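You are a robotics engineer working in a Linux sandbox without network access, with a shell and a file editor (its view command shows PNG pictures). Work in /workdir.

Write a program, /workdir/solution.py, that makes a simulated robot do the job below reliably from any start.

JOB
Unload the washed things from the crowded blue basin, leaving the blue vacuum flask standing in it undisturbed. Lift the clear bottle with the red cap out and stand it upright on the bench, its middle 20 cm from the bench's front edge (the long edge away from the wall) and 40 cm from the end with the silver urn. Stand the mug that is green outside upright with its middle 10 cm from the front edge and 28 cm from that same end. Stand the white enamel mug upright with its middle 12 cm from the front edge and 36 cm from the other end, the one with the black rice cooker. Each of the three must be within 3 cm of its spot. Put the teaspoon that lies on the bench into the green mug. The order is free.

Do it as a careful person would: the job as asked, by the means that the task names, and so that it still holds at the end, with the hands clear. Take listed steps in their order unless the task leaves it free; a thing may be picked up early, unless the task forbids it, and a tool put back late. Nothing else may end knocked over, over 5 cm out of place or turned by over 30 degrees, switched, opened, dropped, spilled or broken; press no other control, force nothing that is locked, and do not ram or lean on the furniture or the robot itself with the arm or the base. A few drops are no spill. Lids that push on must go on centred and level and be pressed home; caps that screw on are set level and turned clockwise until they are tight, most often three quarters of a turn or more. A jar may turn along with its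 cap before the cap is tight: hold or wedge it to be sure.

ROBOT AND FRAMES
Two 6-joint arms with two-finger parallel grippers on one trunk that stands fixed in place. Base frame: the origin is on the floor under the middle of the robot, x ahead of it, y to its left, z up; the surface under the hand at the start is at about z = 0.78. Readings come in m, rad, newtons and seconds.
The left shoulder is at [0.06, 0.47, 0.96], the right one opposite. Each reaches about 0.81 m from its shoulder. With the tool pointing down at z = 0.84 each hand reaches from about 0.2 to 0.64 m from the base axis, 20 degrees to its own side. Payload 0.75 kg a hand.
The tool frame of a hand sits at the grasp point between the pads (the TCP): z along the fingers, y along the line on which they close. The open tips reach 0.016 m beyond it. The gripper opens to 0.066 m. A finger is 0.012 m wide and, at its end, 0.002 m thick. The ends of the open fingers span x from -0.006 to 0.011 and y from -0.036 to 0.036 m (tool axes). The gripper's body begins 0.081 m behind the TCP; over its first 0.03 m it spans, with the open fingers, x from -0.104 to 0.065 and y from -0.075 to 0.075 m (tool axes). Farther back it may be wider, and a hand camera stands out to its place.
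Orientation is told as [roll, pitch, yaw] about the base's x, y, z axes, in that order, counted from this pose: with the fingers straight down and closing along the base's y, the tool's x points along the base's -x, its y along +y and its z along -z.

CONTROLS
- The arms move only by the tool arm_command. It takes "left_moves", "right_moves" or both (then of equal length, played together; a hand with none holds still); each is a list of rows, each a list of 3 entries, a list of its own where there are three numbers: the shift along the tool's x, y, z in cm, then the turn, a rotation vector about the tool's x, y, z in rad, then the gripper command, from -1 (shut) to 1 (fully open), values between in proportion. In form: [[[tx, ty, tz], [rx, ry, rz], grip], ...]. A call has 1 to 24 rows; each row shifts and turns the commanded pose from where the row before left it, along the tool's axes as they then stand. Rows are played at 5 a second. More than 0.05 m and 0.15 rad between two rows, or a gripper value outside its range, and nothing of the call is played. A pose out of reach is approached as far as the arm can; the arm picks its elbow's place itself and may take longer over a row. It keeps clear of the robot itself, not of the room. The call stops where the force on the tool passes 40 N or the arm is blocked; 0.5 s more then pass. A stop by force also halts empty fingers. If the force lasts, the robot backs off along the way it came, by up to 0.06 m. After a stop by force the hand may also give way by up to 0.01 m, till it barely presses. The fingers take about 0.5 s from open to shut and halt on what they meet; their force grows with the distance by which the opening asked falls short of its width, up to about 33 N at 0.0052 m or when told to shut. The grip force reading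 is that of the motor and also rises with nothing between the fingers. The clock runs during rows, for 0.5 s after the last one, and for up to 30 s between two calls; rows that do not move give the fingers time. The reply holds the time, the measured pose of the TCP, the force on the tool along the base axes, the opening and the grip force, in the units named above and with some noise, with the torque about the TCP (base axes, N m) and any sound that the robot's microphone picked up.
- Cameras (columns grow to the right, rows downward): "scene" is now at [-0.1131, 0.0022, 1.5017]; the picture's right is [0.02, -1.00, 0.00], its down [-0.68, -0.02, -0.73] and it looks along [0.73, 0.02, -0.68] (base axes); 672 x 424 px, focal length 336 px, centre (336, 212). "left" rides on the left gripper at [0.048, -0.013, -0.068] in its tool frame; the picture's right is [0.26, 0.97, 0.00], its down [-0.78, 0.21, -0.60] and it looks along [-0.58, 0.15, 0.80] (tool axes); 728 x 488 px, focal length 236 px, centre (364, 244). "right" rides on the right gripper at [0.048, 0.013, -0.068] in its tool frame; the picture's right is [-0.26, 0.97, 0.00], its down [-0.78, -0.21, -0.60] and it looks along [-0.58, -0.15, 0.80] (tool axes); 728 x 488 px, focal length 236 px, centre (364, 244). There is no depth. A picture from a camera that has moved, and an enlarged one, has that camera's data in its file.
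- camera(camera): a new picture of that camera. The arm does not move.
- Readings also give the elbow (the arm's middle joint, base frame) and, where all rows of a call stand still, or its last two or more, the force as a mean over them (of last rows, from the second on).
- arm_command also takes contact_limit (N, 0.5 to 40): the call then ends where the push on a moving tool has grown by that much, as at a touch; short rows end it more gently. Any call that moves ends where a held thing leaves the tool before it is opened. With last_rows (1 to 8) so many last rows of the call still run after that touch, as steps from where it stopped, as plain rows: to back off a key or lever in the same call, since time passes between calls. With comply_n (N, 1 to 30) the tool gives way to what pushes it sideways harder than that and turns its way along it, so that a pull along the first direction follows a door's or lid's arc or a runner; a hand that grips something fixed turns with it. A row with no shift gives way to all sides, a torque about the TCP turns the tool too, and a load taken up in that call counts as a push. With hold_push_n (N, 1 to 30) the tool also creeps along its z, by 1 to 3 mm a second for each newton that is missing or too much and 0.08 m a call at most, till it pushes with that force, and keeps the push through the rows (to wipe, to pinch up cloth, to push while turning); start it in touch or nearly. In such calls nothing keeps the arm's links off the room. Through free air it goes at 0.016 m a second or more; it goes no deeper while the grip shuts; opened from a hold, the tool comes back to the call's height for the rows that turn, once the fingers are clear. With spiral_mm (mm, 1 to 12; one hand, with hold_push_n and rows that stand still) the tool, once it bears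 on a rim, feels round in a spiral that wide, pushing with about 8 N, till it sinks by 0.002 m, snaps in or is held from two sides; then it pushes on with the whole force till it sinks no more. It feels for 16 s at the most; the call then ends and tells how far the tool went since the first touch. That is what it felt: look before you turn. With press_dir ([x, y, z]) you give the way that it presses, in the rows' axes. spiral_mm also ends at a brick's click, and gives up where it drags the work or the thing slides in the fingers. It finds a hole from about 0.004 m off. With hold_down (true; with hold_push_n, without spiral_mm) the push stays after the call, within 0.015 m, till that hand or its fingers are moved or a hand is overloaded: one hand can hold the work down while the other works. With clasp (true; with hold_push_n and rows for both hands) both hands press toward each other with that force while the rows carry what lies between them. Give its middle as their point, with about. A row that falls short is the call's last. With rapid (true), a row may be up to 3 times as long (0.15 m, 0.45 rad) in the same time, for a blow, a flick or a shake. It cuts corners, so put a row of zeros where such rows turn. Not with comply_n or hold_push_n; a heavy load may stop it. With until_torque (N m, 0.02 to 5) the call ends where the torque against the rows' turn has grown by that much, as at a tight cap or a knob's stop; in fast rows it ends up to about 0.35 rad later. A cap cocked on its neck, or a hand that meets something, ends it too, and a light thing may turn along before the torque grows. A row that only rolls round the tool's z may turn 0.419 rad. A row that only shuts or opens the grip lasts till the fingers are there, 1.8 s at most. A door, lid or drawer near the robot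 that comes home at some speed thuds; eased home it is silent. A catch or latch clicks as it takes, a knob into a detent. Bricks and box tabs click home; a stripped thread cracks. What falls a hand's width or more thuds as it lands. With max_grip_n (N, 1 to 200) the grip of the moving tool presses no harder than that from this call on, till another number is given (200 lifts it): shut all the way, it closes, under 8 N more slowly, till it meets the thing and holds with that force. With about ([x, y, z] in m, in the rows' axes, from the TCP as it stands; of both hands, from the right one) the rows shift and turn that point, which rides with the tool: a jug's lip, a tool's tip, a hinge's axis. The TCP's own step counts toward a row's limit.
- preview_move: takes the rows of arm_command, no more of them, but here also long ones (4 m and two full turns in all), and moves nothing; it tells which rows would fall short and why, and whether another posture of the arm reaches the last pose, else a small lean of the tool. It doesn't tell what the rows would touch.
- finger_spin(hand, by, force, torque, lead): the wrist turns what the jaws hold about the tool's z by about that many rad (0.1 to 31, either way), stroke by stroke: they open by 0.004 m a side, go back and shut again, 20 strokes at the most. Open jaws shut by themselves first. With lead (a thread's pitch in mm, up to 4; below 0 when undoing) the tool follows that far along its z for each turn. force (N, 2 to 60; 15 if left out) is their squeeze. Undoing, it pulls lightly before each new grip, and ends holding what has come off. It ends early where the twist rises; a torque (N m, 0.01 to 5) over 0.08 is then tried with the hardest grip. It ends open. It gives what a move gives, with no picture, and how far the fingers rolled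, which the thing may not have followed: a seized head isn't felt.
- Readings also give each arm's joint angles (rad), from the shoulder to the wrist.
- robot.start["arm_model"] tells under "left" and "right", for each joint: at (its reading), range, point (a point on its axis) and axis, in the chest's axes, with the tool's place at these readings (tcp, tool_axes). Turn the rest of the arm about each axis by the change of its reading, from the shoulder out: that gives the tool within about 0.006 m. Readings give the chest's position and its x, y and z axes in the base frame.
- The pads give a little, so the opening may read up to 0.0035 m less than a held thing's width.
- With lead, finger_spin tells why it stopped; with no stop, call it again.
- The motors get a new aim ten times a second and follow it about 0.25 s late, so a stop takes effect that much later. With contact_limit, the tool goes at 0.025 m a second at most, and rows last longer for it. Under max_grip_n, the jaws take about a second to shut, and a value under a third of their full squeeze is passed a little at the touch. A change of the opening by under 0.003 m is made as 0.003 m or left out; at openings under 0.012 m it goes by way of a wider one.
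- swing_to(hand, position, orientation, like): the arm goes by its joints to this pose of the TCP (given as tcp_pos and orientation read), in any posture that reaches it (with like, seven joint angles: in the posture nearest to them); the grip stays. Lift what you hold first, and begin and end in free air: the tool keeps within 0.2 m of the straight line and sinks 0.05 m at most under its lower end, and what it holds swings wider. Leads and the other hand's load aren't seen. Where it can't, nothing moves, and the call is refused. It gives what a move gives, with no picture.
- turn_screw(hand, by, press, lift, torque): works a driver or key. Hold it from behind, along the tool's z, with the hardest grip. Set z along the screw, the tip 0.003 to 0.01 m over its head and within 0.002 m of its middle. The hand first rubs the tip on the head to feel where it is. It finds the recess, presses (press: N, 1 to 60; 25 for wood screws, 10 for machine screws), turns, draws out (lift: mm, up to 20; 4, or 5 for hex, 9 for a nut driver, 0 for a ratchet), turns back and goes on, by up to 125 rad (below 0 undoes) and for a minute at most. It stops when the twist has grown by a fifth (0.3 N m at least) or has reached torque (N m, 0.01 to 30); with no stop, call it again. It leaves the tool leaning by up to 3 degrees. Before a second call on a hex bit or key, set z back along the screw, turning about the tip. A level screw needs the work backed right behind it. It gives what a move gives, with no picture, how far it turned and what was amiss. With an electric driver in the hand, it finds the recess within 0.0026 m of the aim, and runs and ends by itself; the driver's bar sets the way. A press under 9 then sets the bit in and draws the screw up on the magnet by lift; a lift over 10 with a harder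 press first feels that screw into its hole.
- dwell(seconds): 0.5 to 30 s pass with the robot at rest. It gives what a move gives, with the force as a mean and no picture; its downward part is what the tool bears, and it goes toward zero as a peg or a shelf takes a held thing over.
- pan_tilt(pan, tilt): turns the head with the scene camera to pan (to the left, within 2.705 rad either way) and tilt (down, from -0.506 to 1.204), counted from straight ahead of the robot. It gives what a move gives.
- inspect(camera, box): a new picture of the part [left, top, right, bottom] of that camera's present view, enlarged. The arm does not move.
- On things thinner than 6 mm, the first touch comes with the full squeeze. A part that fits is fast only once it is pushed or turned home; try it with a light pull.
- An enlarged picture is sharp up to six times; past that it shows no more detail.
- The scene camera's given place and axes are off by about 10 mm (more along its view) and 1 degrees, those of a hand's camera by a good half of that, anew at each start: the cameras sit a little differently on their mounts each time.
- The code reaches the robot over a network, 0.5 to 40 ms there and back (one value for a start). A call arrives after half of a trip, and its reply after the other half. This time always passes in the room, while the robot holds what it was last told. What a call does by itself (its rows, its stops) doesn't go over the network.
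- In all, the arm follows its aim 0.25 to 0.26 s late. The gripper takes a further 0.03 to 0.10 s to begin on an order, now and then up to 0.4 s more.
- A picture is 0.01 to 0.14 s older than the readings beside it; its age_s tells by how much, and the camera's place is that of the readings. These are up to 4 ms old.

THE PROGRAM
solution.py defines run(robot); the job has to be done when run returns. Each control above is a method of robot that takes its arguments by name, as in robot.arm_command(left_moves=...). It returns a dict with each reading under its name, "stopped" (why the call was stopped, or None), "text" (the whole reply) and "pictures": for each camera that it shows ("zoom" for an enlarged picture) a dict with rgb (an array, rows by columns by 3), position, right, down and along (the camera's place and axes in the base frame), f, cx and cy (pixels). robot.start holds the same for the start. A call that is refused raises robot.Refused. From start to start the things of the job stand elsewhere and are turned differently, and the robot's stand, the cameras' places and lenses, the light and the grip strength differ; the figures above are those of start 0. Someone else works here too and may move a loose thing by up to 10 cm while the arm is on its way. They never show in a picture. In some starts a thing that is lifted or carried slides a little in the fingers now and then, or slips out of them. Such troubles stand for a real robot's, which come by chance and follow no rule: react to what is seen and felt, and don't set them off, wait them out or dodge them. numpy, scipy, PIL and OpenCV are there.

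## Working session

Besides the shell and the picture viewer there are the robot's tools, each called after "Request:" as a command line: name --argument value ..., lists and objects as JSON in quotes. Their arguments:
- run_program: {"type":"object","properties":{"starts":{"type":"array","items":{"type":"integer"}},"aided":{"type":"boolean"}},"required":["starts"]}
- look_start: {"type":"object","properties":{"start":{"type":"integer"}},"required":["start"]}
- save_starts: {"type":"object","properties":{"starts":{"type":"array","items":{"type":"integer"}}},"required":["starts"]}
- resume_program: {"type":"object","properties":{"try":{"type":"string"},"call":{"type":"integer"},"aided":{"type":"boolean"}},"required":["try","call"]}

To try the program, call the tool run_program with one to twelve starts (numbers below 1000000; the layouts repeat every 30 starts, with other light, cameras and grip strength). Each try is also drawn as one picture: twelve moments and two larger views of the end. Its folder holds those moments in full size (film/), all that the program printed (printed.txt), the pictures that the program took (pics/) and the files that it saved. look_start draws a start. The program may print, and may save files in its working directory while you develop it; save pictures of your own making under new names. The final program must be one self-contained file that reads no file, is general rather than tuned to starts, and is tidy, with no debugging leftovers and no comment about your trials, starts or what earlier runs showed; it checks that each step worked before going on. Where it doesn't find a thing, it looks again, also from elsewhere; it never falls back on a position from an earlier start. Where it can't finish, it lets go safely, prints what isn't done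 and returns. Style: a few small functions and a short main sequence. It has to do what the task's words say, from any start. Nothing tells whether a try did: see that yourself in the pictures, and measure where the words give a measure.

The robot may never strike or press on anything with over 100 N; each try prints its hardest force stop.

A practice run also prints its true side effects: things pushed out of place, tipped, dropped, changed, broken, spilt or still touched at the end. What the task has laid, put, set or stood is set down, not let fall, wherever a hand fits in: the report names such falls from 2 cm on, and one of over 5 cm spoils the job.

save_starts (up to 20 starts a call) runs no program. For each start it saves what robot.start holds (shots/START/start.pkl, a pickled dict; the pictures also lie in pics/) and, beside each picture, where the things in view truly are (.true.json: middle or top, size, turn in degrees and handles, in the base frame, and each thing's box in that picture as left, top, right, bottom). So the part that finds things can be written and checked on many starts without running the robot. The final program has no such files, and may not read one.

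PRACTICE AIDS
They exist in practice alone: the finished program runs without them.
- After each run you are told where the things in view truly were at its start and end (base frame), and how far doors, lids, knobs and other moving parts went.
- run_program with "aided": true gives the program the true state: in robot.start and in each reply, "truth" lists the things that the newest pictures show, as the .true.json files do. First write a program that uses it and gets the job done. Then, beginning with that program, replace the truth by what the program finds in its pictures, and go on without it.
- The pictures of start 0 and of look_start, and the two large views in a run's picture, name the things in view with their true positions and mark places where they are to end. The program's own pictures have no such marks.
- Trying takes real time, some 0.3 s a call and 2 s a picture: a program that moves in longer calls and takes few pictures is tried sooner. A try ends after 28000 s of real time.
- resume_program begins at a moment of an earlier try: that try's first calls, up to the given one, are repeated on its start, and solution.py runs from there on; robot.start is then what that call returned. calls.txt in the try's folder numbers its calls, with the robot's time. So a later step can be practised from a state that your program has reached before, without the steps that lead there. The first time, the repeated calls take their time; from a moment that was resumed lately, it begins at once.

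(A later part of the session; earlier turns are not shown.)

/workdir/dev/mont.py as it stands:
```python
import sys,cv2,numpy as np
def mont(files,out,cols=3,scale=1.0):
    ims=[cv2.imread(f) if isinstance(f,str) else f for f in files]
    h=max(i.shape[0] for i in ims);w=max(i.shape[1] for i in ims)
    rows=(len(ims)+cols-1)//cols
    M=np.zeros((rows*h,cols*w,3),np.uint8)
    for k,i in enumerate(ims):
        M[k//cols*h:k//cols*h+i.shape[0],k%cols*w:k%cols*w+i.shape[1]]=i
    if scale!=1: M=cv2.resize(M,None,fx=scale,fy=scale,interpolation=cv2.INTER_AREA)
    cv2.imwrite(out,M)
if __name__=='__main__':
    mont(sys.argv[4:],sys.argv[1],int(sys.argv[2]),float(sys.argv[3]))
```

View /tmp/m.png

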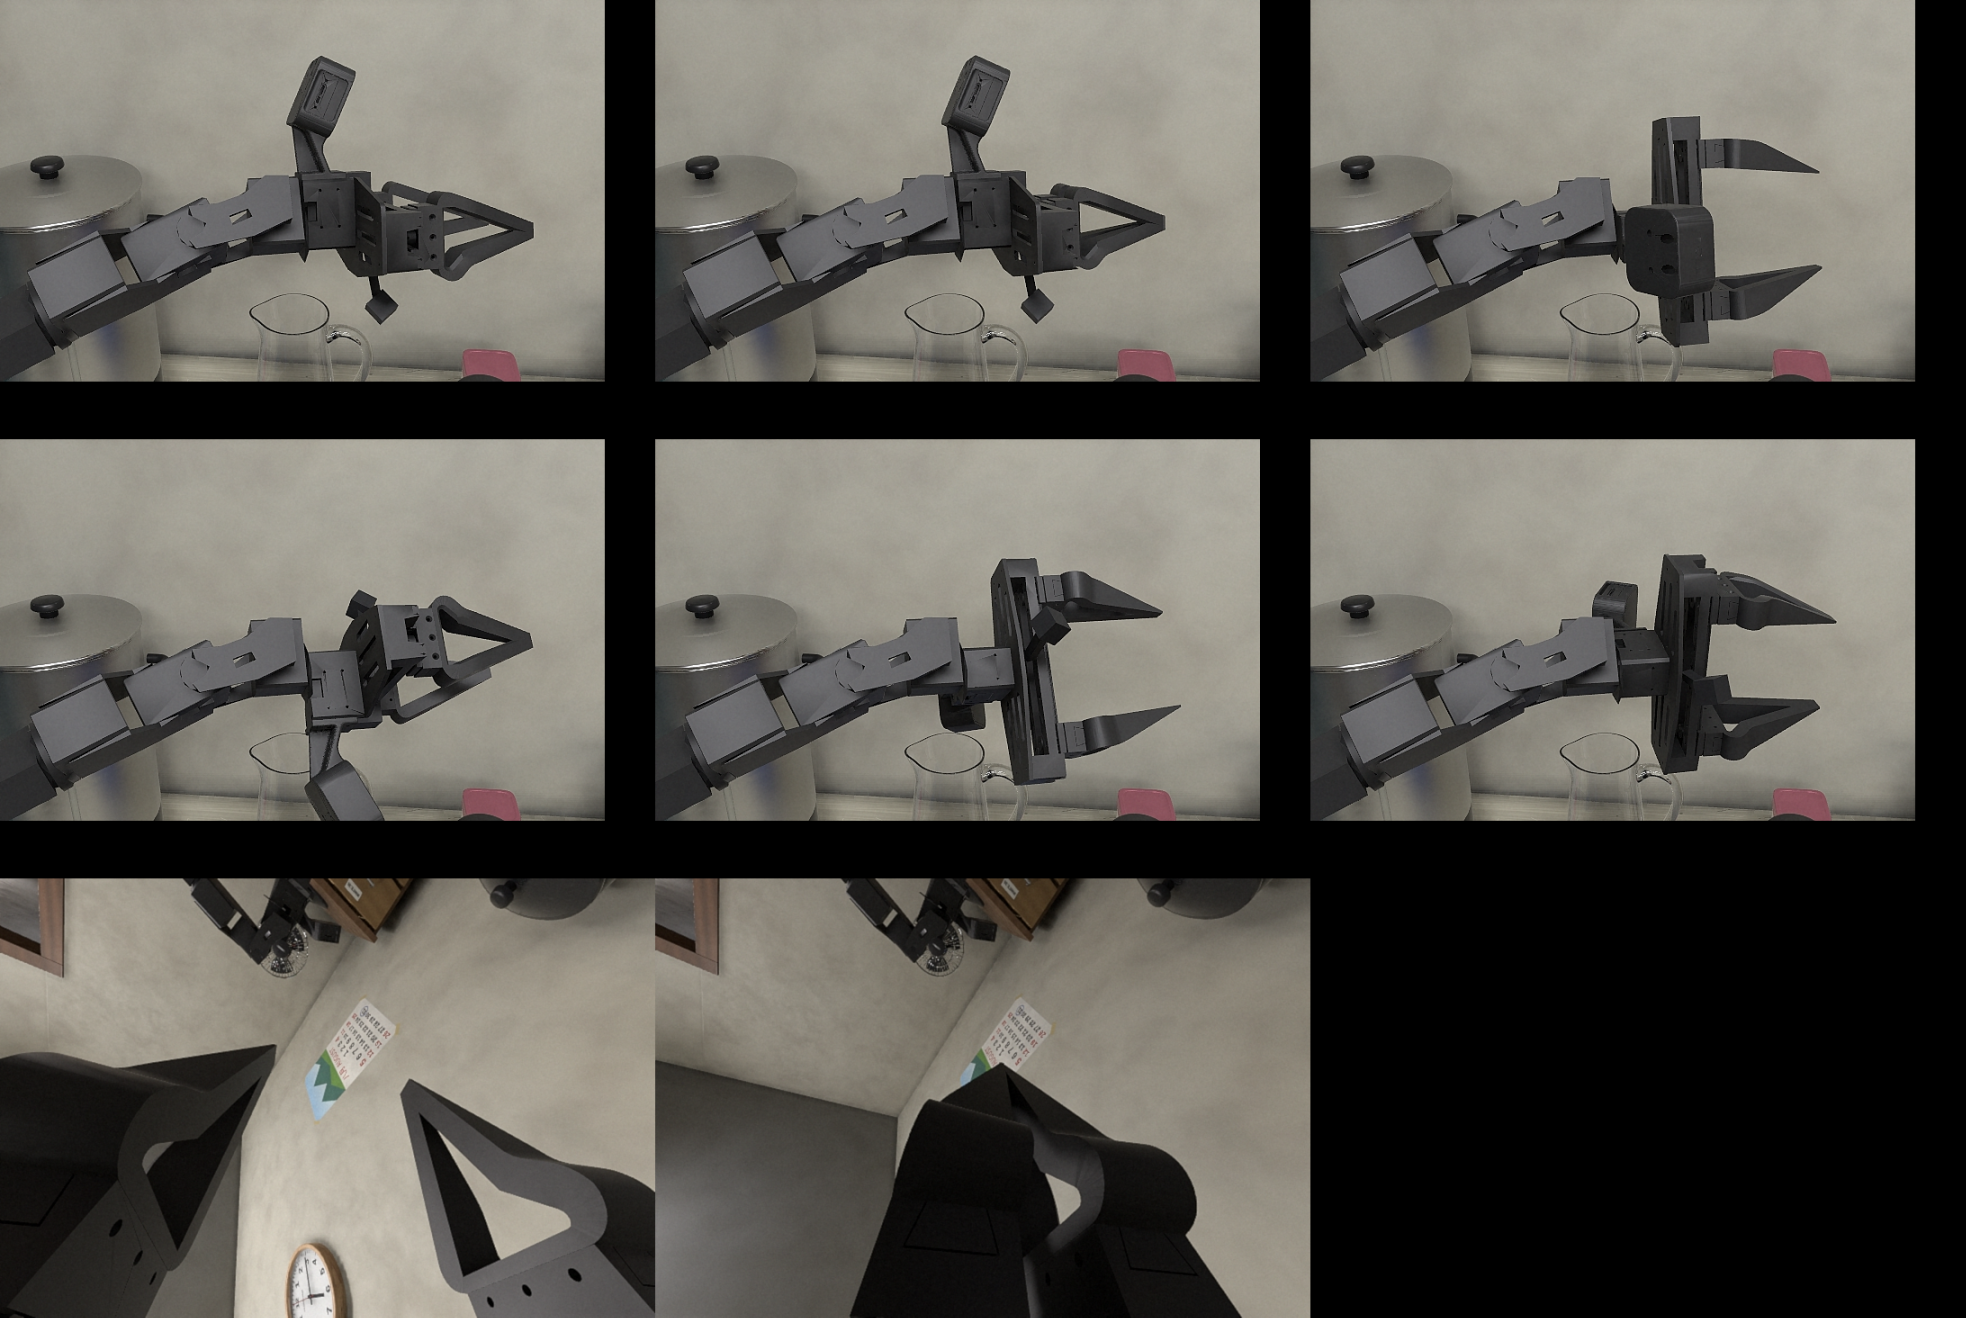

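```bash
cd /workdir && cat > dev/gripshape.py <<'E'
import pickle,numpy as np,cv2,itertools
from scipy.spatial.transform import Rotation as Rot
from mont import mont
R0=np.diag([-1.,1,-1])
log=pickle.load(open('runs/004_start0/grip.pkl','rb'))
def proj(p,X):
    d=X-p['position']; z=d@p['along']
    return np.stack([p['cx']+p['f']*(d@p['right'])/z,p['cy']+p['f']*(d@p['down'])/z],-1)
ims=[]
for k,ax in [(1,0),(2,1),(4,1),(0,0)]:
    r,p,q=log[k]
    R=Rot.from_euler('xyz',r['left_orientation']).as_matrix()@R0; t=np.array(r['left_tcp_pos'])
    print(k,'cam in tool',R.T@(p['position']-t))
    zs=np.arange(-0.26,0.04,0.0003); us=np.arange(-0.125,0.1,0.0003)
    Z,U=np.meshgrid(zs,us)
    X=t+Z[...,None]*R[:,2]+U[...,None]*R[:,ax]
    uv=proj(p,X).astype(np.float32)-0.5
    im=cv2.remap(p['rgb'][...,::-1],uv[...,0],uv[...,1],cv2.INTER_CUBIC)
    im=(255*(im/255.)**0.6).astype(np.uint8)
    for z in range(-26,4):
        c=int((z/100+0.26)/0.0003); 
        for u in range(-12,10):
            cv2.circle(im,(c,int((u/100+0.125)/0.0003)),2 if u==0 or z==0 else 1,(0,0,255) if u%5==0 or z%5==0 else (0,255,255),-1)
        if z%2==0: cv2.putText(im,str(z),(c-10,12),0,0.4,(255,0,0))
    for u in range(-12,10,2): cv2.putText(im,str(u),(2,int((u/100+0.125)/0.0003)+4),0,0.4,(255,0,0))
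    ims.append(im)
mont(ims,'/tmp/m.png',2)
E
python3 dev/gripshape.py
```

```text
1 cam in tool [-0.03698322 -0.44766261 -0.18617139]
2 cam in tool [-0.44877196  0.03206886 -0.18844256]
4 cam in tool [ 0.42703728  0.13108561 -0.19382257]
0 cam in tool [-0.03818209 -0.44768794 -0.18613363]
```

View /tmp/m.png

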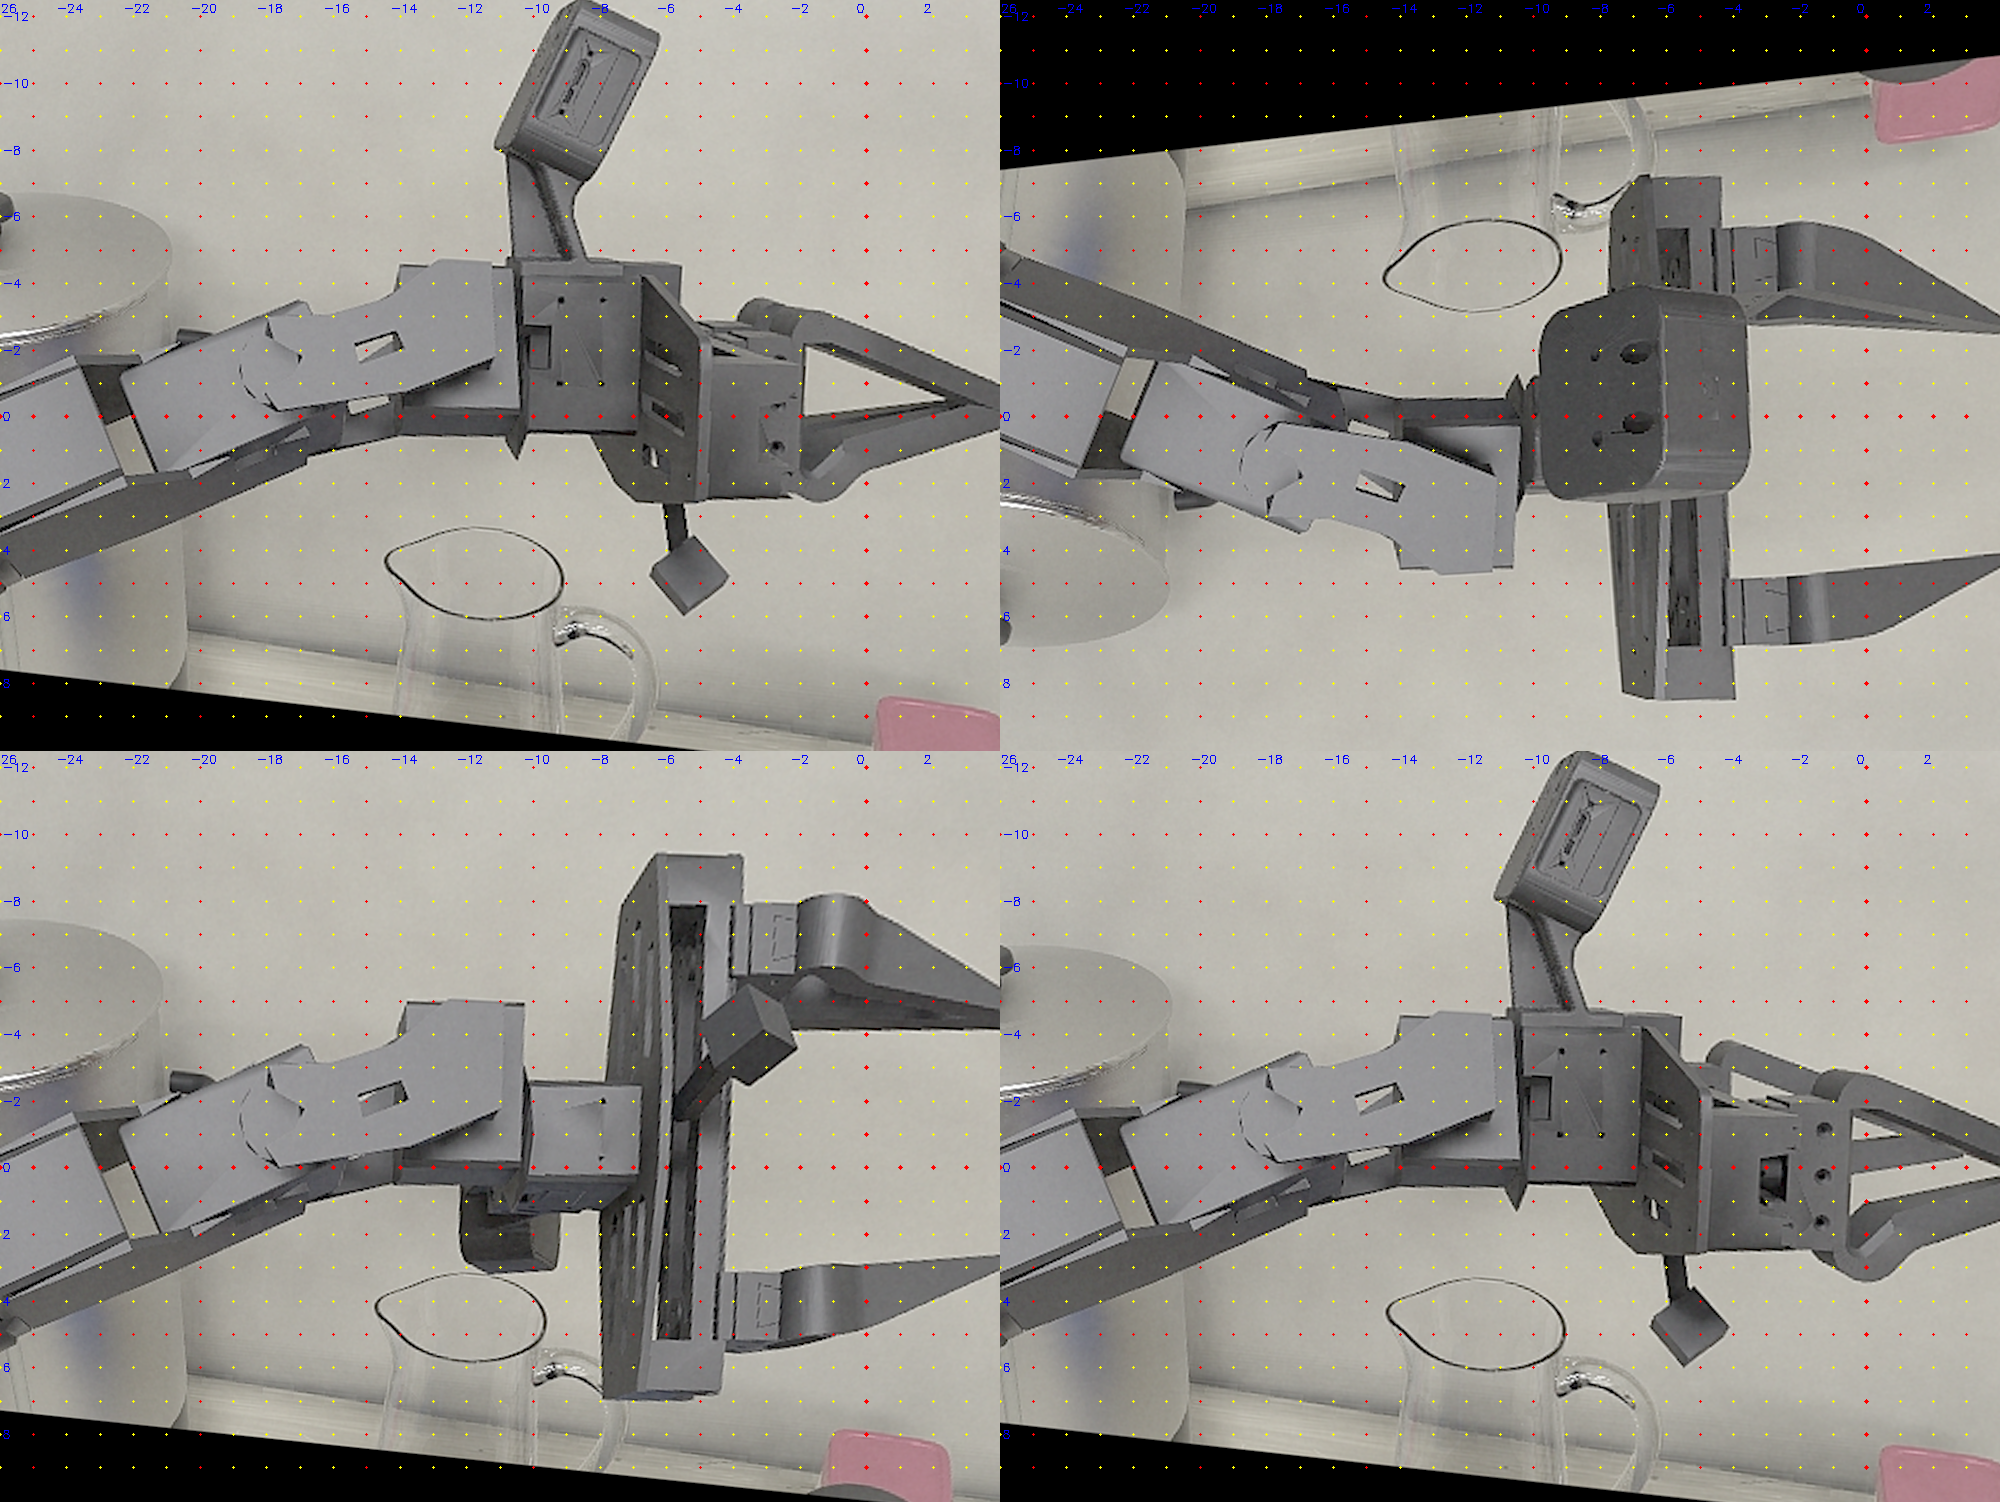

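```bash
cd /workdir
cat > solution.py <<'E'
import numpy as np, pickle
def run(robot):
    robot.arm_command(left_moves=[[[0,0,-4],[0,0,0],1]]*2,right_moves=[[[0,0,-4],[0,0,0],1]]*2)
    robot.swing_to(hand='right',position=[0.30,-0.47,1.15],orientation=[0,0,0])
    robot.swing_to(hand='left',position=[0.30,0.47,1.15],orientation=[0,0,0])
    robot.pan_tilt(pan=-0.05,tilt=0.85)
    r=robot.camera(camera='scene')
    out={'scene':r['pictures']['scene'],'truth':r['truth'],'tiles':[]}
    for y in (60,201):
        for x in (0,224,448):
            out['tiles'].append(robot.inspect(camera='scene',box=[x,y,x+224,y+141])['pictures']['zoom'])
    out['basin']=robot.inspect(camera='scene',box=[224,120,448,261])['pictures']['zoom']
    pickle.dump(out,open('scene.pkl','wb'))
E
```

```text
(no output)
```

Request:
run_program --starts '[0,1,2,7,9,11]' --aided true

```text
start 0: the program ran to its end; ended at 6 s after 12 calls; force stops 0; side effects: none; picture: runs/005_start0/film.png
truly, at the start (base frame, m): water bottle middle [0.365, 0.062, 0.889], turned 180.0 degrees; mug middle [0.465, 0.034, 0.831], turned -90.0 degrees; enamel mug middle [0.37, -0.078, 0.824], turned 90.0 degrees; teaspoon middle [0.261, 0.243, 0.787], turned -95.0 degrees; vacuum flask middle [0.475, -0.098, 0.91], turned 180.0 degrees; flask cup middle [0.475, -0.098, 1.016], turned 180.0 degrees; basin middle [0.42, -0.023, 0.855], turned -90.0 degrees; urn tap lever middle [0.52, 0.45, 0.953], turned to 0.0 degrees (shut 0.0, open 60.0); water jug middle [0.685, 0.107, 0.885], turned -90.0 degrees; urn lid middle [0.676, 0.45, 1.187], turned -90.0 degrees; urn heat dial middle [0.567, 0.51, 0.831], turned to 180.0 degrees (shut 180.0, open 0.0); urn middle [0.651, 0.45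, 0.975], turned -90.0 degrees
truly, at the end (base frame, m): water bottle middle [0.365, 0.062, 0.889], turned 180.0 degrees; tea bench top [0.535, 0.0, 0.78], turned -90.0 degrees; mug middle [0.465, 0.034, 0.831], turned -90.0 degrees; enamel mug middle [0.37, -0.078, 0.824], turned 90.0 degrees; teaspoon middle [0.261, 0.243, 0.787], turned -95.0 degrees; vacuum flask middle [0.475, -0.098, 0.91], turned 180.0 degrees; urn tap lever middle [0.52, 0.45, 0.953], turned to 0.0 degrees (shut 0.0, open 60.0); noodle bowl middle [0.355, -0.5, 0.822], turned 180.0 degrees; urn lid middle [0.676, 0.45, 1.187], turned -90.0 degrees; rice cooker heat dial middle [0.518, -0.45, 0.832], turned to 210.0 degrees (shut 210.0, open 0.0); rice cooker lid middle [0.648, -0.45, 0.995], turned -90.0 degrees; urn heat dial middle [0.567, 0.51, 0.831], turned to 180.0 degrees (shut 180.0, open 0.0); flask cup middle [0.475, -0.098, 1.016], turned 180.0 degrees
truly, parts that move: urn tap lever turns from 0 (shut) to 60 (open) degrees: 0 at the start, 0 to 0 on the way, 0 at the end; urn heat dial turns from 180 (shut) to 0 (open) degrees: 180 at the start, 180 to 180 on the way, 180 at the end; rice cooker heat dial turns from 210 (shut) to 0 (open) degrees: 210 at the start, 210 to 210 on the way, 210 at the end

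start 1: the program ran to its end; ended at 6 s after 12 calls; force stops 0; side effects: none; picture: runs/005_start1/film.png
truly, at the start (base frame, m): water bottle middle [0.339, 0.035, 0.889], turned 180.0 degrees; tea bench top [0.535, -0.05, 0.78], turned -90.0 degrees; mug middle [0.439, 0.007, 0.831], turned -90.0 degrees; enamel mug middle [0.344, -0.105, 0.824], turned 90.0 degrees; teaspoon middle [0.291, 0.172, 0.787], turned -11.0 degrees; vacuum flask middle [0.449, -0.125, 0.91], turned 180.0 degrees; flask cup middle [0.449, -0.125, 1.016], turned 180.0 degrees; basin middle [0.394, -0.05, 0.855], turned -90.0 degrees; urn tap lever middle [0.52, 0.4, 0.953], turned to 0.0 degrees (shut 0.0, open 60.0); water jug middle [0.659, 0.08, 0.885], turned -90.0 degrees; urn lid middle [0.676, 0.4, 1.187], turned -90.0 degrees; urn heat dial middle [0.567, 0.46, 0.831], turned to 180.0 degrees (shut 180.0, open 0.0); urn middle [0.651, 0.4, 0.975], turned -90.0 degrees
truly, at the end (base frame, m): water bottle middle [0.339, 0.035, 0.889], turned 180.0 degrees; tea bench top [0.535, -0.05, 0.78], turned -90.0 degrees; mug middle [0.439, 0.007, 0.831], turned -90.0 degrees; enamel mug middle [0.344, -0.105, 0.824], turned 90.0 degrees; teaspoon middle [0.291, 0.172, 0.787], turned -11.0 degrees; vacuum flask middle [0.449, -0.125, 0.91], turned 180.0 degrees; urn tap lever middle [0.52, 0.4, 0.953], turned to 0.0 degrees (shut 0.0, open 60.0); noodle bowl middle [0.355, -0.55, 0.822], turned 180.0 degrees; urn lid middle [0.676, 0.4, 1.187], turned -90.0 degrees; rice cooker heat dial middle [0.518, -0.5, 0.832], turned to 210.0 degrees (shut 210.0, open 0.0); rice cooker lid middle [0.648, -0.5, 0.995], turned -90.0 degrees; flask cup middle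 [0.449, -0.125, 1.016], turned 180.0 degrees; urn heat dial middle [0.567, 0.46, 0.831], turned to 180.0 degrees (shut 180.0, open 0.0)
truly, parts that move: urn tap lever turns from 0 (shut) to 60 (open) degrees: 0 at the start, 0 to 0 on the way, 0 at the end; urn heat dial turns from 180 (shut) to 0 (open) degrees: 180 at the start, 180 to 180 on the way, 180 at the end; rice cooker heat dial turns from 210 (shut) to 0 (open) degrees: 210 at the start, 210 to 210 on the way, 210 at the end

start 2: the program ran to its end; ended at 6 s after 12 calls; force stops 0; side effects: none; picture: runs/005_start2/film.png
truly, at the start (base frame, m): water bottle middle [0.438, -0.015, 0.889], turned 180.0 degrees; tea bench top [0.635, -0.1, 0.78], turned -90.0 degrees; mug middle [0.538, -0.043, 0.831], turned -90.0 degrees; enamel mug middle [0.443, -0.155, 0.824], turned 90.0 degrees; teaspoon middle [0.383, 0.14, 0.787], turned 180.0 degrees; vacuum flask middle [0.548, -0.175, 0.91], turned 180.0 degrees; flask cup middle [0.548, -0.175, 1.016], turned 180.0 degrees; basin middle [0.493, -0.1, 0.855], turned -90.0 degrees
truly, at the end (base frame, m): water bottle middle [0.438, -0.015, 0.889], turned 180.0 degrees; tea bench top [0.635, -0.1, 0.78], turned -90.0 degrees; mug middle [0.538, -0.043, 0.831], turned -90.0 degrees; enamel mug middle [0.443, -0.155, 0.824], turned 90.0 degrees; teaspoon middle [0.383, 0.14, 0.787], turned 180.0 degrees; vacuum flask middle [0.548, -0.175, 0.91], turned 180.0 degrees; noodle bowl middle [0.455, -0.6, 0.822], turned 180.0 degrees; urn tap lever middle [0.62, 0.35, 0.953], turned to 0.0 degrees (shut 0.0, open 60.0); flask cup middle [0.548, -0.175, 1.016], turned 180.0 degrees
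truly, parts that move: urn tap lever turns from 0 (shut) to 60 (open) degrees: 0 at the start, 0 to 0 on the way, 0 at the end

start 7: the program ran to its end; ended at 6 s after 12 calls; force stops 0; side effects: none; picture: runs/005_start7/film.png
truly, at the start (base frame, m): water bottle middle [0.415, 0.009, 0.889], turned 180.0 degrees; tea bench top [0.585, -0.05, 0.78], turned -90.0 degrees; mug middle [0.515, -0.019, 0.831], turned -90.0 degrees; enamel mug middle [0.42, -0.131, 0.824], turned 90.0 degrees; teaspoon middle [0.475, 0.134, 0.787], turned 180.0 degrees; vacuum flask middle [0.525, -0.151, 0.91], turned 180.0 degrees; flask cup middle [0.525, -0.151, 1.016], turned 180.0 degrees; basin middle [0.47, -0.076, 0.855], turned -90.0 degrees
truly, at the end (base frame, m): water bottle middle [0.415, 0.009, 0.889], turned 180.0 degrees; tea bench top [0.585, -0.05, 0.78], turned -90.0 degrees; mug middle [0.515, -0.019, 0.831], turned -90.0 degrees; enamel mug middle [0.42, -0.131, 0.824], turned 90.0 degrees; teaspoon middle [0.475, 0.134, 0.787], turned 180.0 degrees; vacuum flask middle [0.525, -0.151, 0.91], turned 180.0 degrees; urn tap lever middle [0.57, 0.4, 0.953], turned to 0.0 degrees (shut 0.0, open 60.0); noodle bowl middle [0.405, -0.55, 0.822], turned 180.0 degrees; flask cup middle [0.525, -0.151, 1.016], turned 180.0 degrees; rice cooker heat dial middle [0.568, -0.5, 0.832], turned to 210.0 degrees (shut 210.0, open 0.0); urn lid middle [0.726, 0.4, 1.187], turned -90.0 degrees; rice cooker lid middle [0.698, -0.5, 0.995], turned -90.0 degrees; urn heat dial middle [0.617, 0.46, 0.831], turned to 180.0 degrees (shut 180.0, open 0.0)
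truly, parts that move: rice cooker heat dial turns from 210 (shut) to 0 (open) degrees: 210 at the start, 210 to 210 on the way, 210 at the end; urn heat dial turns from 180 (shut) to 0 (open) degrees: 180 at the start, 180 to 180 on the way, 180 at the end; urn tap lever turns from 0 (shut) to 60 (open) degrees: 0 at the start, 0 to 0 on the way, 0 at the end

start 9: the program ran to its end; ended at 6 s after 12 calls; force stops 0; side effects: none; picture: runs/005_start9/film.png
truly, at the start (base frame, m): water bottle middle [0.465, 0.107, 0.889], turned 180.0 degrees; tea bench top [0.635, 0.0, 0.78], turned -90.0 degrees; mug middle [0.565, 0.079, 0.831], turned -90.0 degrees; enamel mug middle [0.47, -0.033, 0.824], turned 90.0 degrees; teaspoon middle [0.41, 0.262, 0.787], turned -180.0 degrees; vacuum flask middle [0.575, -0.053, 0.91], turned -180.0 degrees; flask cup middle [0.575, -0.053, 1.016], turned 180.0 degrees; basin middle [0.52, 0.022, 0.855], turned -90.0 degrees
truly, at the end (base frame, m): water bottle middle [0.465, 0.107, 0.889], turned 180.0 degrees; tea bench top [0.635, 0.0, 0.78], turned -90.0 degrees; mug middle [0.565, 0.079, 0.831], turned -90.0 degrees; enamel mug middle [0.47, -0.033, 0.824], turned 90.0 degrees; teaspoon middle [0.41, 0.262, 0.787], turned -180.0 degrees; vacuum flask middle [0.575, -0.053, 0.91], turned -180.0 degrees; noodle bowl middle [0.455, -0.5, 0.822], turned 180.0 degrees; urn tap lever middle [0.62, 0.45, 0.953], turned to 0.0 degrees (shut 0.0, open 60.0); rice cooker heat dial middle [0.618, -0.45, 0.832], turned to 210.0 degrees (shut 210.0, open 0.0)
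truly, parts that move: urn tap lever turns from 0 (shut) to 60 (open) degrees: 0 at the start, 0 to 0 on the way, 0 at the end; rice cooker heat dial turns from 210 (shut) to 0 (open) degrees: 210 at the start, 210 to 210 on the way, 210 at the end

start 11: the program ran to its end; ended at 6 s after 12 calls; force stops 0; side effects: none; picture: runs/005_start11/film.png
truly, at the start (base frame, m): water bottle middle [0.395, -0.015, 0.889], turned 180.0 degrees; tea bench top [0.585, -0.1, 0.78], turned -90.0 degrees; mug middle [0.495, -0.043, 0.831], turned -90.0 degrees; enamel mug middle [0.4, -0.155, 0.824], turned 90.0 degrees; teaspoon middle [0.356, 0.15, 0.787], turned 31.0 degrees; vacuum flask middle [0.505, -0.175, 0.91], turned -180.0 degrees; flask cup middle [0.505, -0.175, 1.016], turned 180.0 degrees; basin middle [0.45, -0.1, 0.855], turned -90.0 degrees; urn tap lever middle [0.57, 0.35, 0.953], turned to 0.0 degrees (shut 0.0, open 60.0)
truly, at the end (base frame, m): water bottle middle [0.395, -0.015, 0.889], turned 180.0 degrees; mug middle [0.495, -0.043, 0.831], turned -90.0 degrees; enamel mug middle [0.4, -0.155, 0.824], turned 90.0 degrees; teaspoon middle [0.356, 0.15, 0.787], turned 31.0 degrees; vacuum flask middle [0.505, -0.175, 0.91], turned -180.0 degrees; urn tap lever middle [0.57, 0.35, 0.953], turned to 0.0 degrees (shut 0.0, open 60.0); noodle bowl middle [0.405, -0.6, 0.822], turned 180.0 degrees; flask cup middle [0.505, -0.175, 1.016], turned 180.0 degrees; rice cooker heat dial middle [0.568, -0.55, 0.832], turned to 210.0 degrees (shut 210.0, open 0.0); rice cooker lid middle [0.698, -0.55, 0.995], turned -90.0 degrees; urn lid middle [0.726, 0.35, 1.187], turned -90.0 degrees; urn heat dial middle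 [0.617, 0.41, 0.831], turned to 180.0 degrees (shut 180.0, open 0.0)
truly, parts that move: urn tap lever turns from 0 (shut) to 60 (open) degrees: 0 at the start, 0 to 0 on the way, 0 at the end; rice cooker heat dial turns from 210 (shut) to 0 (open) degrees: 210 at the start, 210 to 210 on the way, 210 at the end; urn heat dial turns from 180 (shut) to 0 (open) degrees: 180 at the start, 180 to 180 on the way, 180 at the end
```

```bash
cd /workdir && cat > dev/ortho.py <<'E'
import pickle,numpy as np,cv2
from mont import mont
def proj(p,X):
    d=X-p['position']; z=d@p['along']
    return np.stack([p['cx']+p['f']*(d@p['right'])/z,p['cy']+p['f']*(d@p['down'])/z],-1)
ims=[]
for s in [0,1,2,7,9,11]:
    d=pickle.load(open(f'runs/005_start{s}/scene.pkl','rb'))
    print(s,d['scene']['f'],[(t['f'],t['cx'],t['cy'],t['rgb'].shape) for t in d['tiles'][::4]])
    xs=np.arange(1.02,0.15,-0.0017); ys=np.arange(0.75,-0.85,-0.0017)
    Y,X=np.meshgrid(ys,xs); P=np.stack([X,Y,X*0+0.78],-1)
    out=np.zeros(X.shape+(3,),np.uint8)
    for p in [d['scene']]+d['tiles']:
        uv=proj(p,P).astype(np.float32)-0.5
        cv2.remap(np.ascontiguousarray(p['rgb'][...,::-1]),uv[...,0].copy(),uv[...,1].copy(),cv2.INTER_LINEAR,out,cv2.BORDER_TRANSPARENT)
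    t=[t for t in d['truth'] if t['name']=='urn tap lever'][0]['centre']
    fx=t[0]-0.29; cy=t[1]-0.45
    cv2.rectangle(out,(int((0.75-cy-0.65)/0.0017),int((1.02-fx)/0.0017)),(int((0.75-cy+0.65)/0.0017),int((1.02-fx-0.61)/0.0017)),(0,0,255),1)
    ims.append(out)
mont(ims,'/tmp/m.png',2)
E
python3 dev/ortho.py
```

```text
0 336.3 [(1008.9, 1008.0, 456.5, (424, 672, 3)), (1008.9, 336.0, 33.5, (424, 672, 3))]
1 258.0 [(774.1, 1008.0, 456.5, (424, 672, 3)), (774.1, 336.0, 33.5, (424, 672, 3))]
2 304.8 [(914.3, 1008.0, 456.5, (424, 672, 3)), (914.3, 336.0, 33.5, (424, 672, 3))]
7 254.4 [(763.2, 1008.0, 456.5, (424, 672, 3)), (763.2, 336.0, 33.5, (424, 672, 3))]
9 292.8 [(878.5, 1008.0, 456.5, (424, 672, 3)), (878.5, 336.0, 33.5, (424, 672, 3))]
11 348.3 [(1044.9, 1008.0, 456.5, (424, 672, 3)), (1044.9, 336.0, 33.5, (424, 672, 3))]
```

View /tmp/m.png

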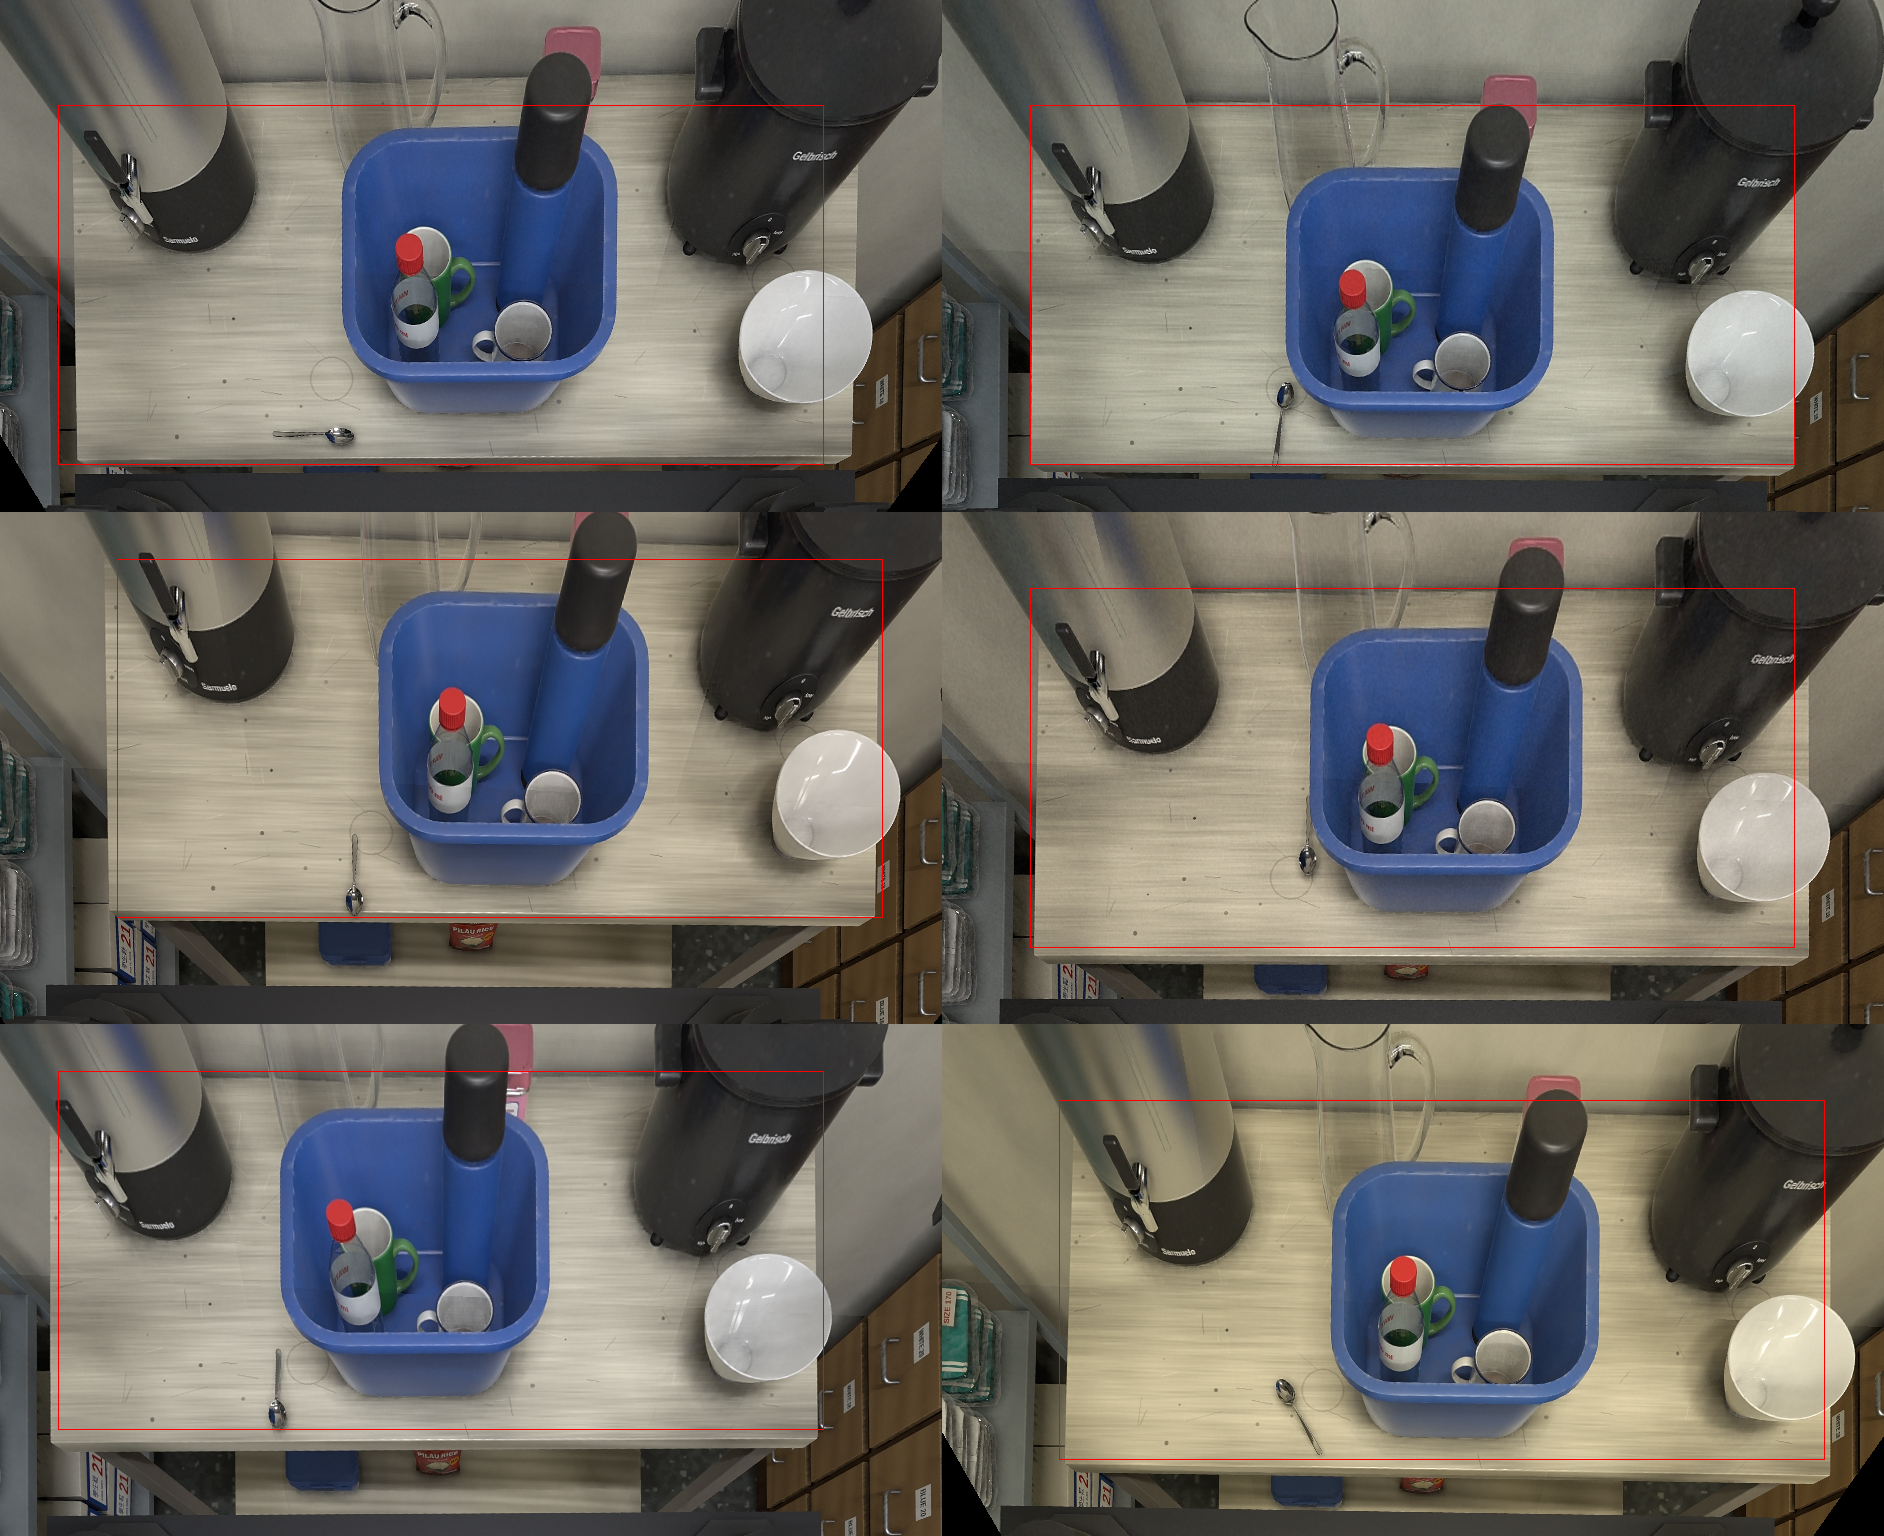

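```bash
cd /workdir && cat > dev/prof.py <<'E'
import pickle,numpy as np,cv2
from scipy.signal import find_peaks
from scipy.ndimage import gaussian_filter1d
def proj(p,X):
    d=X-p['position']; z=d@p['along']
    return np.stack([p['cx']+p['f']*(d@p['right'])/z,p['cy']+p['f']*(d@p['down'])/z],-1)
def lines(p,axis,across,along,mode):
    a=np.arange(*across,0.001*np.sign(across[1]-across[0])); b=np.linspace(*along,80)
    L=np.log(p['rgb'].astype(np.float32)+8)
    S=[]
    slopes=np.arange(-0.08,0.081,0.002)
    for m in slopes:
        P=np.zeros((len(a),len(b),3)); P[...,2]=0.78
        P[...,axis]=a[:,None]+m*(b-b.mean()); P[...,1-axis]=b
        uv=proj(p,P).astype(np.float32)-0.5
        v=cv2.remap(L,uv,None,cv2.INTER_LINEAR,borderMode=cv2.BORDER_REPLICATE)
        g=gaussian_filter1d(v,2,axis=0,order=1)*10
        g=g.mean(-1) if mode==0 else np.linalg.norm(g,axis=-1)/1.7
        S.append(np.clip(g,-0.25,0.25).mean(1)+0.02*g.mean(1))
    S=np.array(S); best=S.max(0)
    pk=find_peaks(best,distance=6)[0]; pk=pk[np.argsort(-best[pk])[:4]]
    return [(round(a[i],3),round(slopes[S[:,i].argmax()],3),round(best[i],3)) for i in pk]
np.set_printoptions(legacy='1.25')
for s in [0,1,2,7,9,11]:
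    d=pickle.load(open(f'runs/005_start{s}/scene.pkl','rb')); p=d['scene']
    t=[t for t in d['truth'] if t['name']=='urn tap lever'][0]['centre']
    fx=t[0]-0.29; cy=t[1]-0.45
    print(s,round(fx,2),round(cy,2))
    print('  front',lines(p,0,(0.15,0.5),(-0.55,0.5),0))
    print('  back',lines(p,0,(fx+0.7,fx+0.5),(cy-0.35,cy+0.35),0))
    print('  left',lines(p,1,(0.8,0.4),(fx+0.03,fx+0.45),0))
    print('  right',lines(p,1,(-0.9,-0.5),(fx+0.03,fx+0.45),0))
E
python3 dev/prof.py
python3 - <<'E'
import sys; sys.path.insert(0,'/workdir/dev')
from mont import mont
import pickle
ims=[]
for s in [7,9,11]:
    d=pickle.load(open(f'/workdir/runs/005_start{s}/scene.pkl','rb'))
    ims+=[d['tiles'][3]['rgb'][...,::-1],d['scene']['rgb'][...,::-1],d['tiles'][5]['rgb'][...,::-1]]
mont(ims,'/tmp/m.png',3,0.9)
E
```

```text
0 0.23 0.0
  front [(0.242, -0.006, 0.273), (0.229, -0.004, 0.246), (0.235, -0.022, 0.163), (0.223, 0.016, 0.121)]
  back [(0.885, -0.02, 0.153), (0.874, 0.026, 0.088), (0.866, 0.056, 0.084), (0.786, -0.05, 0.081)]
  left [(0.623, 0.014, 0.283), (0.724, 0.074, 0.137), (0.745, -0.044, 0.114), (0.769, 0.058, 0.114)]
  right [(-0.703, -0.022, 0.182), (-0.774, -0.012, 0.17), (-0.782, -0.02, 0.152), (-0.709, 0.024, 0.107)]
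1 0.23 -0.05
  front [(0.228, 0.004, 0.272), (0.214, 0.006, 0.255), (0.22, -0.012, 0.161), (0.208, 0.028, 0.103)]
  back [(0.846, 0.004, 0.132), (0.822, 0.076, 0.068), (0.746, -0.016, 0.052), (0.8, -0.002, 0.052)]
  left [(0.598, -0.008, 0.277), (0.708, 0.044, 0.124), (0.608, -0.072, 0.117), (0.632, 0.058, 0.109)]
  right [(-0.699, -0.004, 0.178), (-0.898, 0.01, 0.169), (-0.759, 0.014, 0.142), (-0.51, -0.048, 0.097)]
2 0.33 -0.1
  front [(0.322, 0.008, 0.282), (0.338, 0.008, 0.251), (0.214, 0.008, 0.202), (0.329, -0.012, 0.141)]
  back [(0.97, 0.02, 0.17), (0.869, 0.002, 0.078), (0.96, 0.064, 0.071), (0.851, 0.002, 0.042)]
  left [(0.569, 0.012, 0.271), (0.702, 0.052, 0.128), (0.609, 0.024, 0.107), (0.619, -0.008, 0.105)]
  right [(-0.739, -0.01, 0.161), (-0.776, -0.002, 0.147), (-0.745, 0.028, 0.12), (-0.544, 0.022, 0.102)]
7 0.28 -0.05
  front [(0.251, 0.002, 0.278), (0.265, 0.002, 0.269), (0.192, 0.002, 0.188), (0.258, -0.016, 0.156)]
  back [(0.884, -0.008, 0.14), (0.876, 0.026, 0.09), (0.813, 0.01, 0.057), (0.807, -0.028, 0.057)]
  left [(0.591, -0.018, 0.275), (0.694, -0.05, 0.118), (0.7, 0.034, 0.111), (0.716, -0.078, 0.102)]
  right [(-0.724, 0.008, 0.177), (-0.788, -0.04, 0.127), (-0.78, 0.014, 0.113), (-0.51, 0.034, 0.09)]
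9 0.33 0.0
  front [(0.296, -0.006, 0.277), (0.312, -0.006, 0.263), (0.189, -0.012, 0.188), (0.303, -0.028, 0.177)]
  back [(0.93, -0.004, 0.107), (0.907, 0.076, 0.066), (0.887, 0.026, 0.053), (0.866, -0.038, 0.051)]
  left [(0.666, -0.004, 0.275), (0.673, -0.052, 0.127), (0.764, 0.036, 0.116), (0.754, -0.06, 0.107)]
  right [(-0.855, 0.01, 0.194), (-0.849, -0.008, 0.191), (-0.639, 0.012, 0.187), (-0.716, 0.008, 0.121)]
11 0.28 -0.1
  front [(0.264, 0.016, 0.267), (0.25, 0.016, 0.261), (0.192, 0.018, 0.2), (0.256, -0.004, 0.172)]
  back [(0.871, 0.016, 0.169), (0.861, 0.056, 0.08), (0.832, 0.06, 0.049), (0.848, 0.074, 0.048)]
  left [(0.536, -0.03, 0.269), (0.657, -0.044, 0.119), (0.702, 0.008, 0.118), (0.572, -0.022, 0.11)]
  right [(-0.76, 0.004, 0.136), (-0.799, -0.006, 0.135), (-0.805, -0.044, 0.123), (-0.555, -0.044, 0.093)]
```

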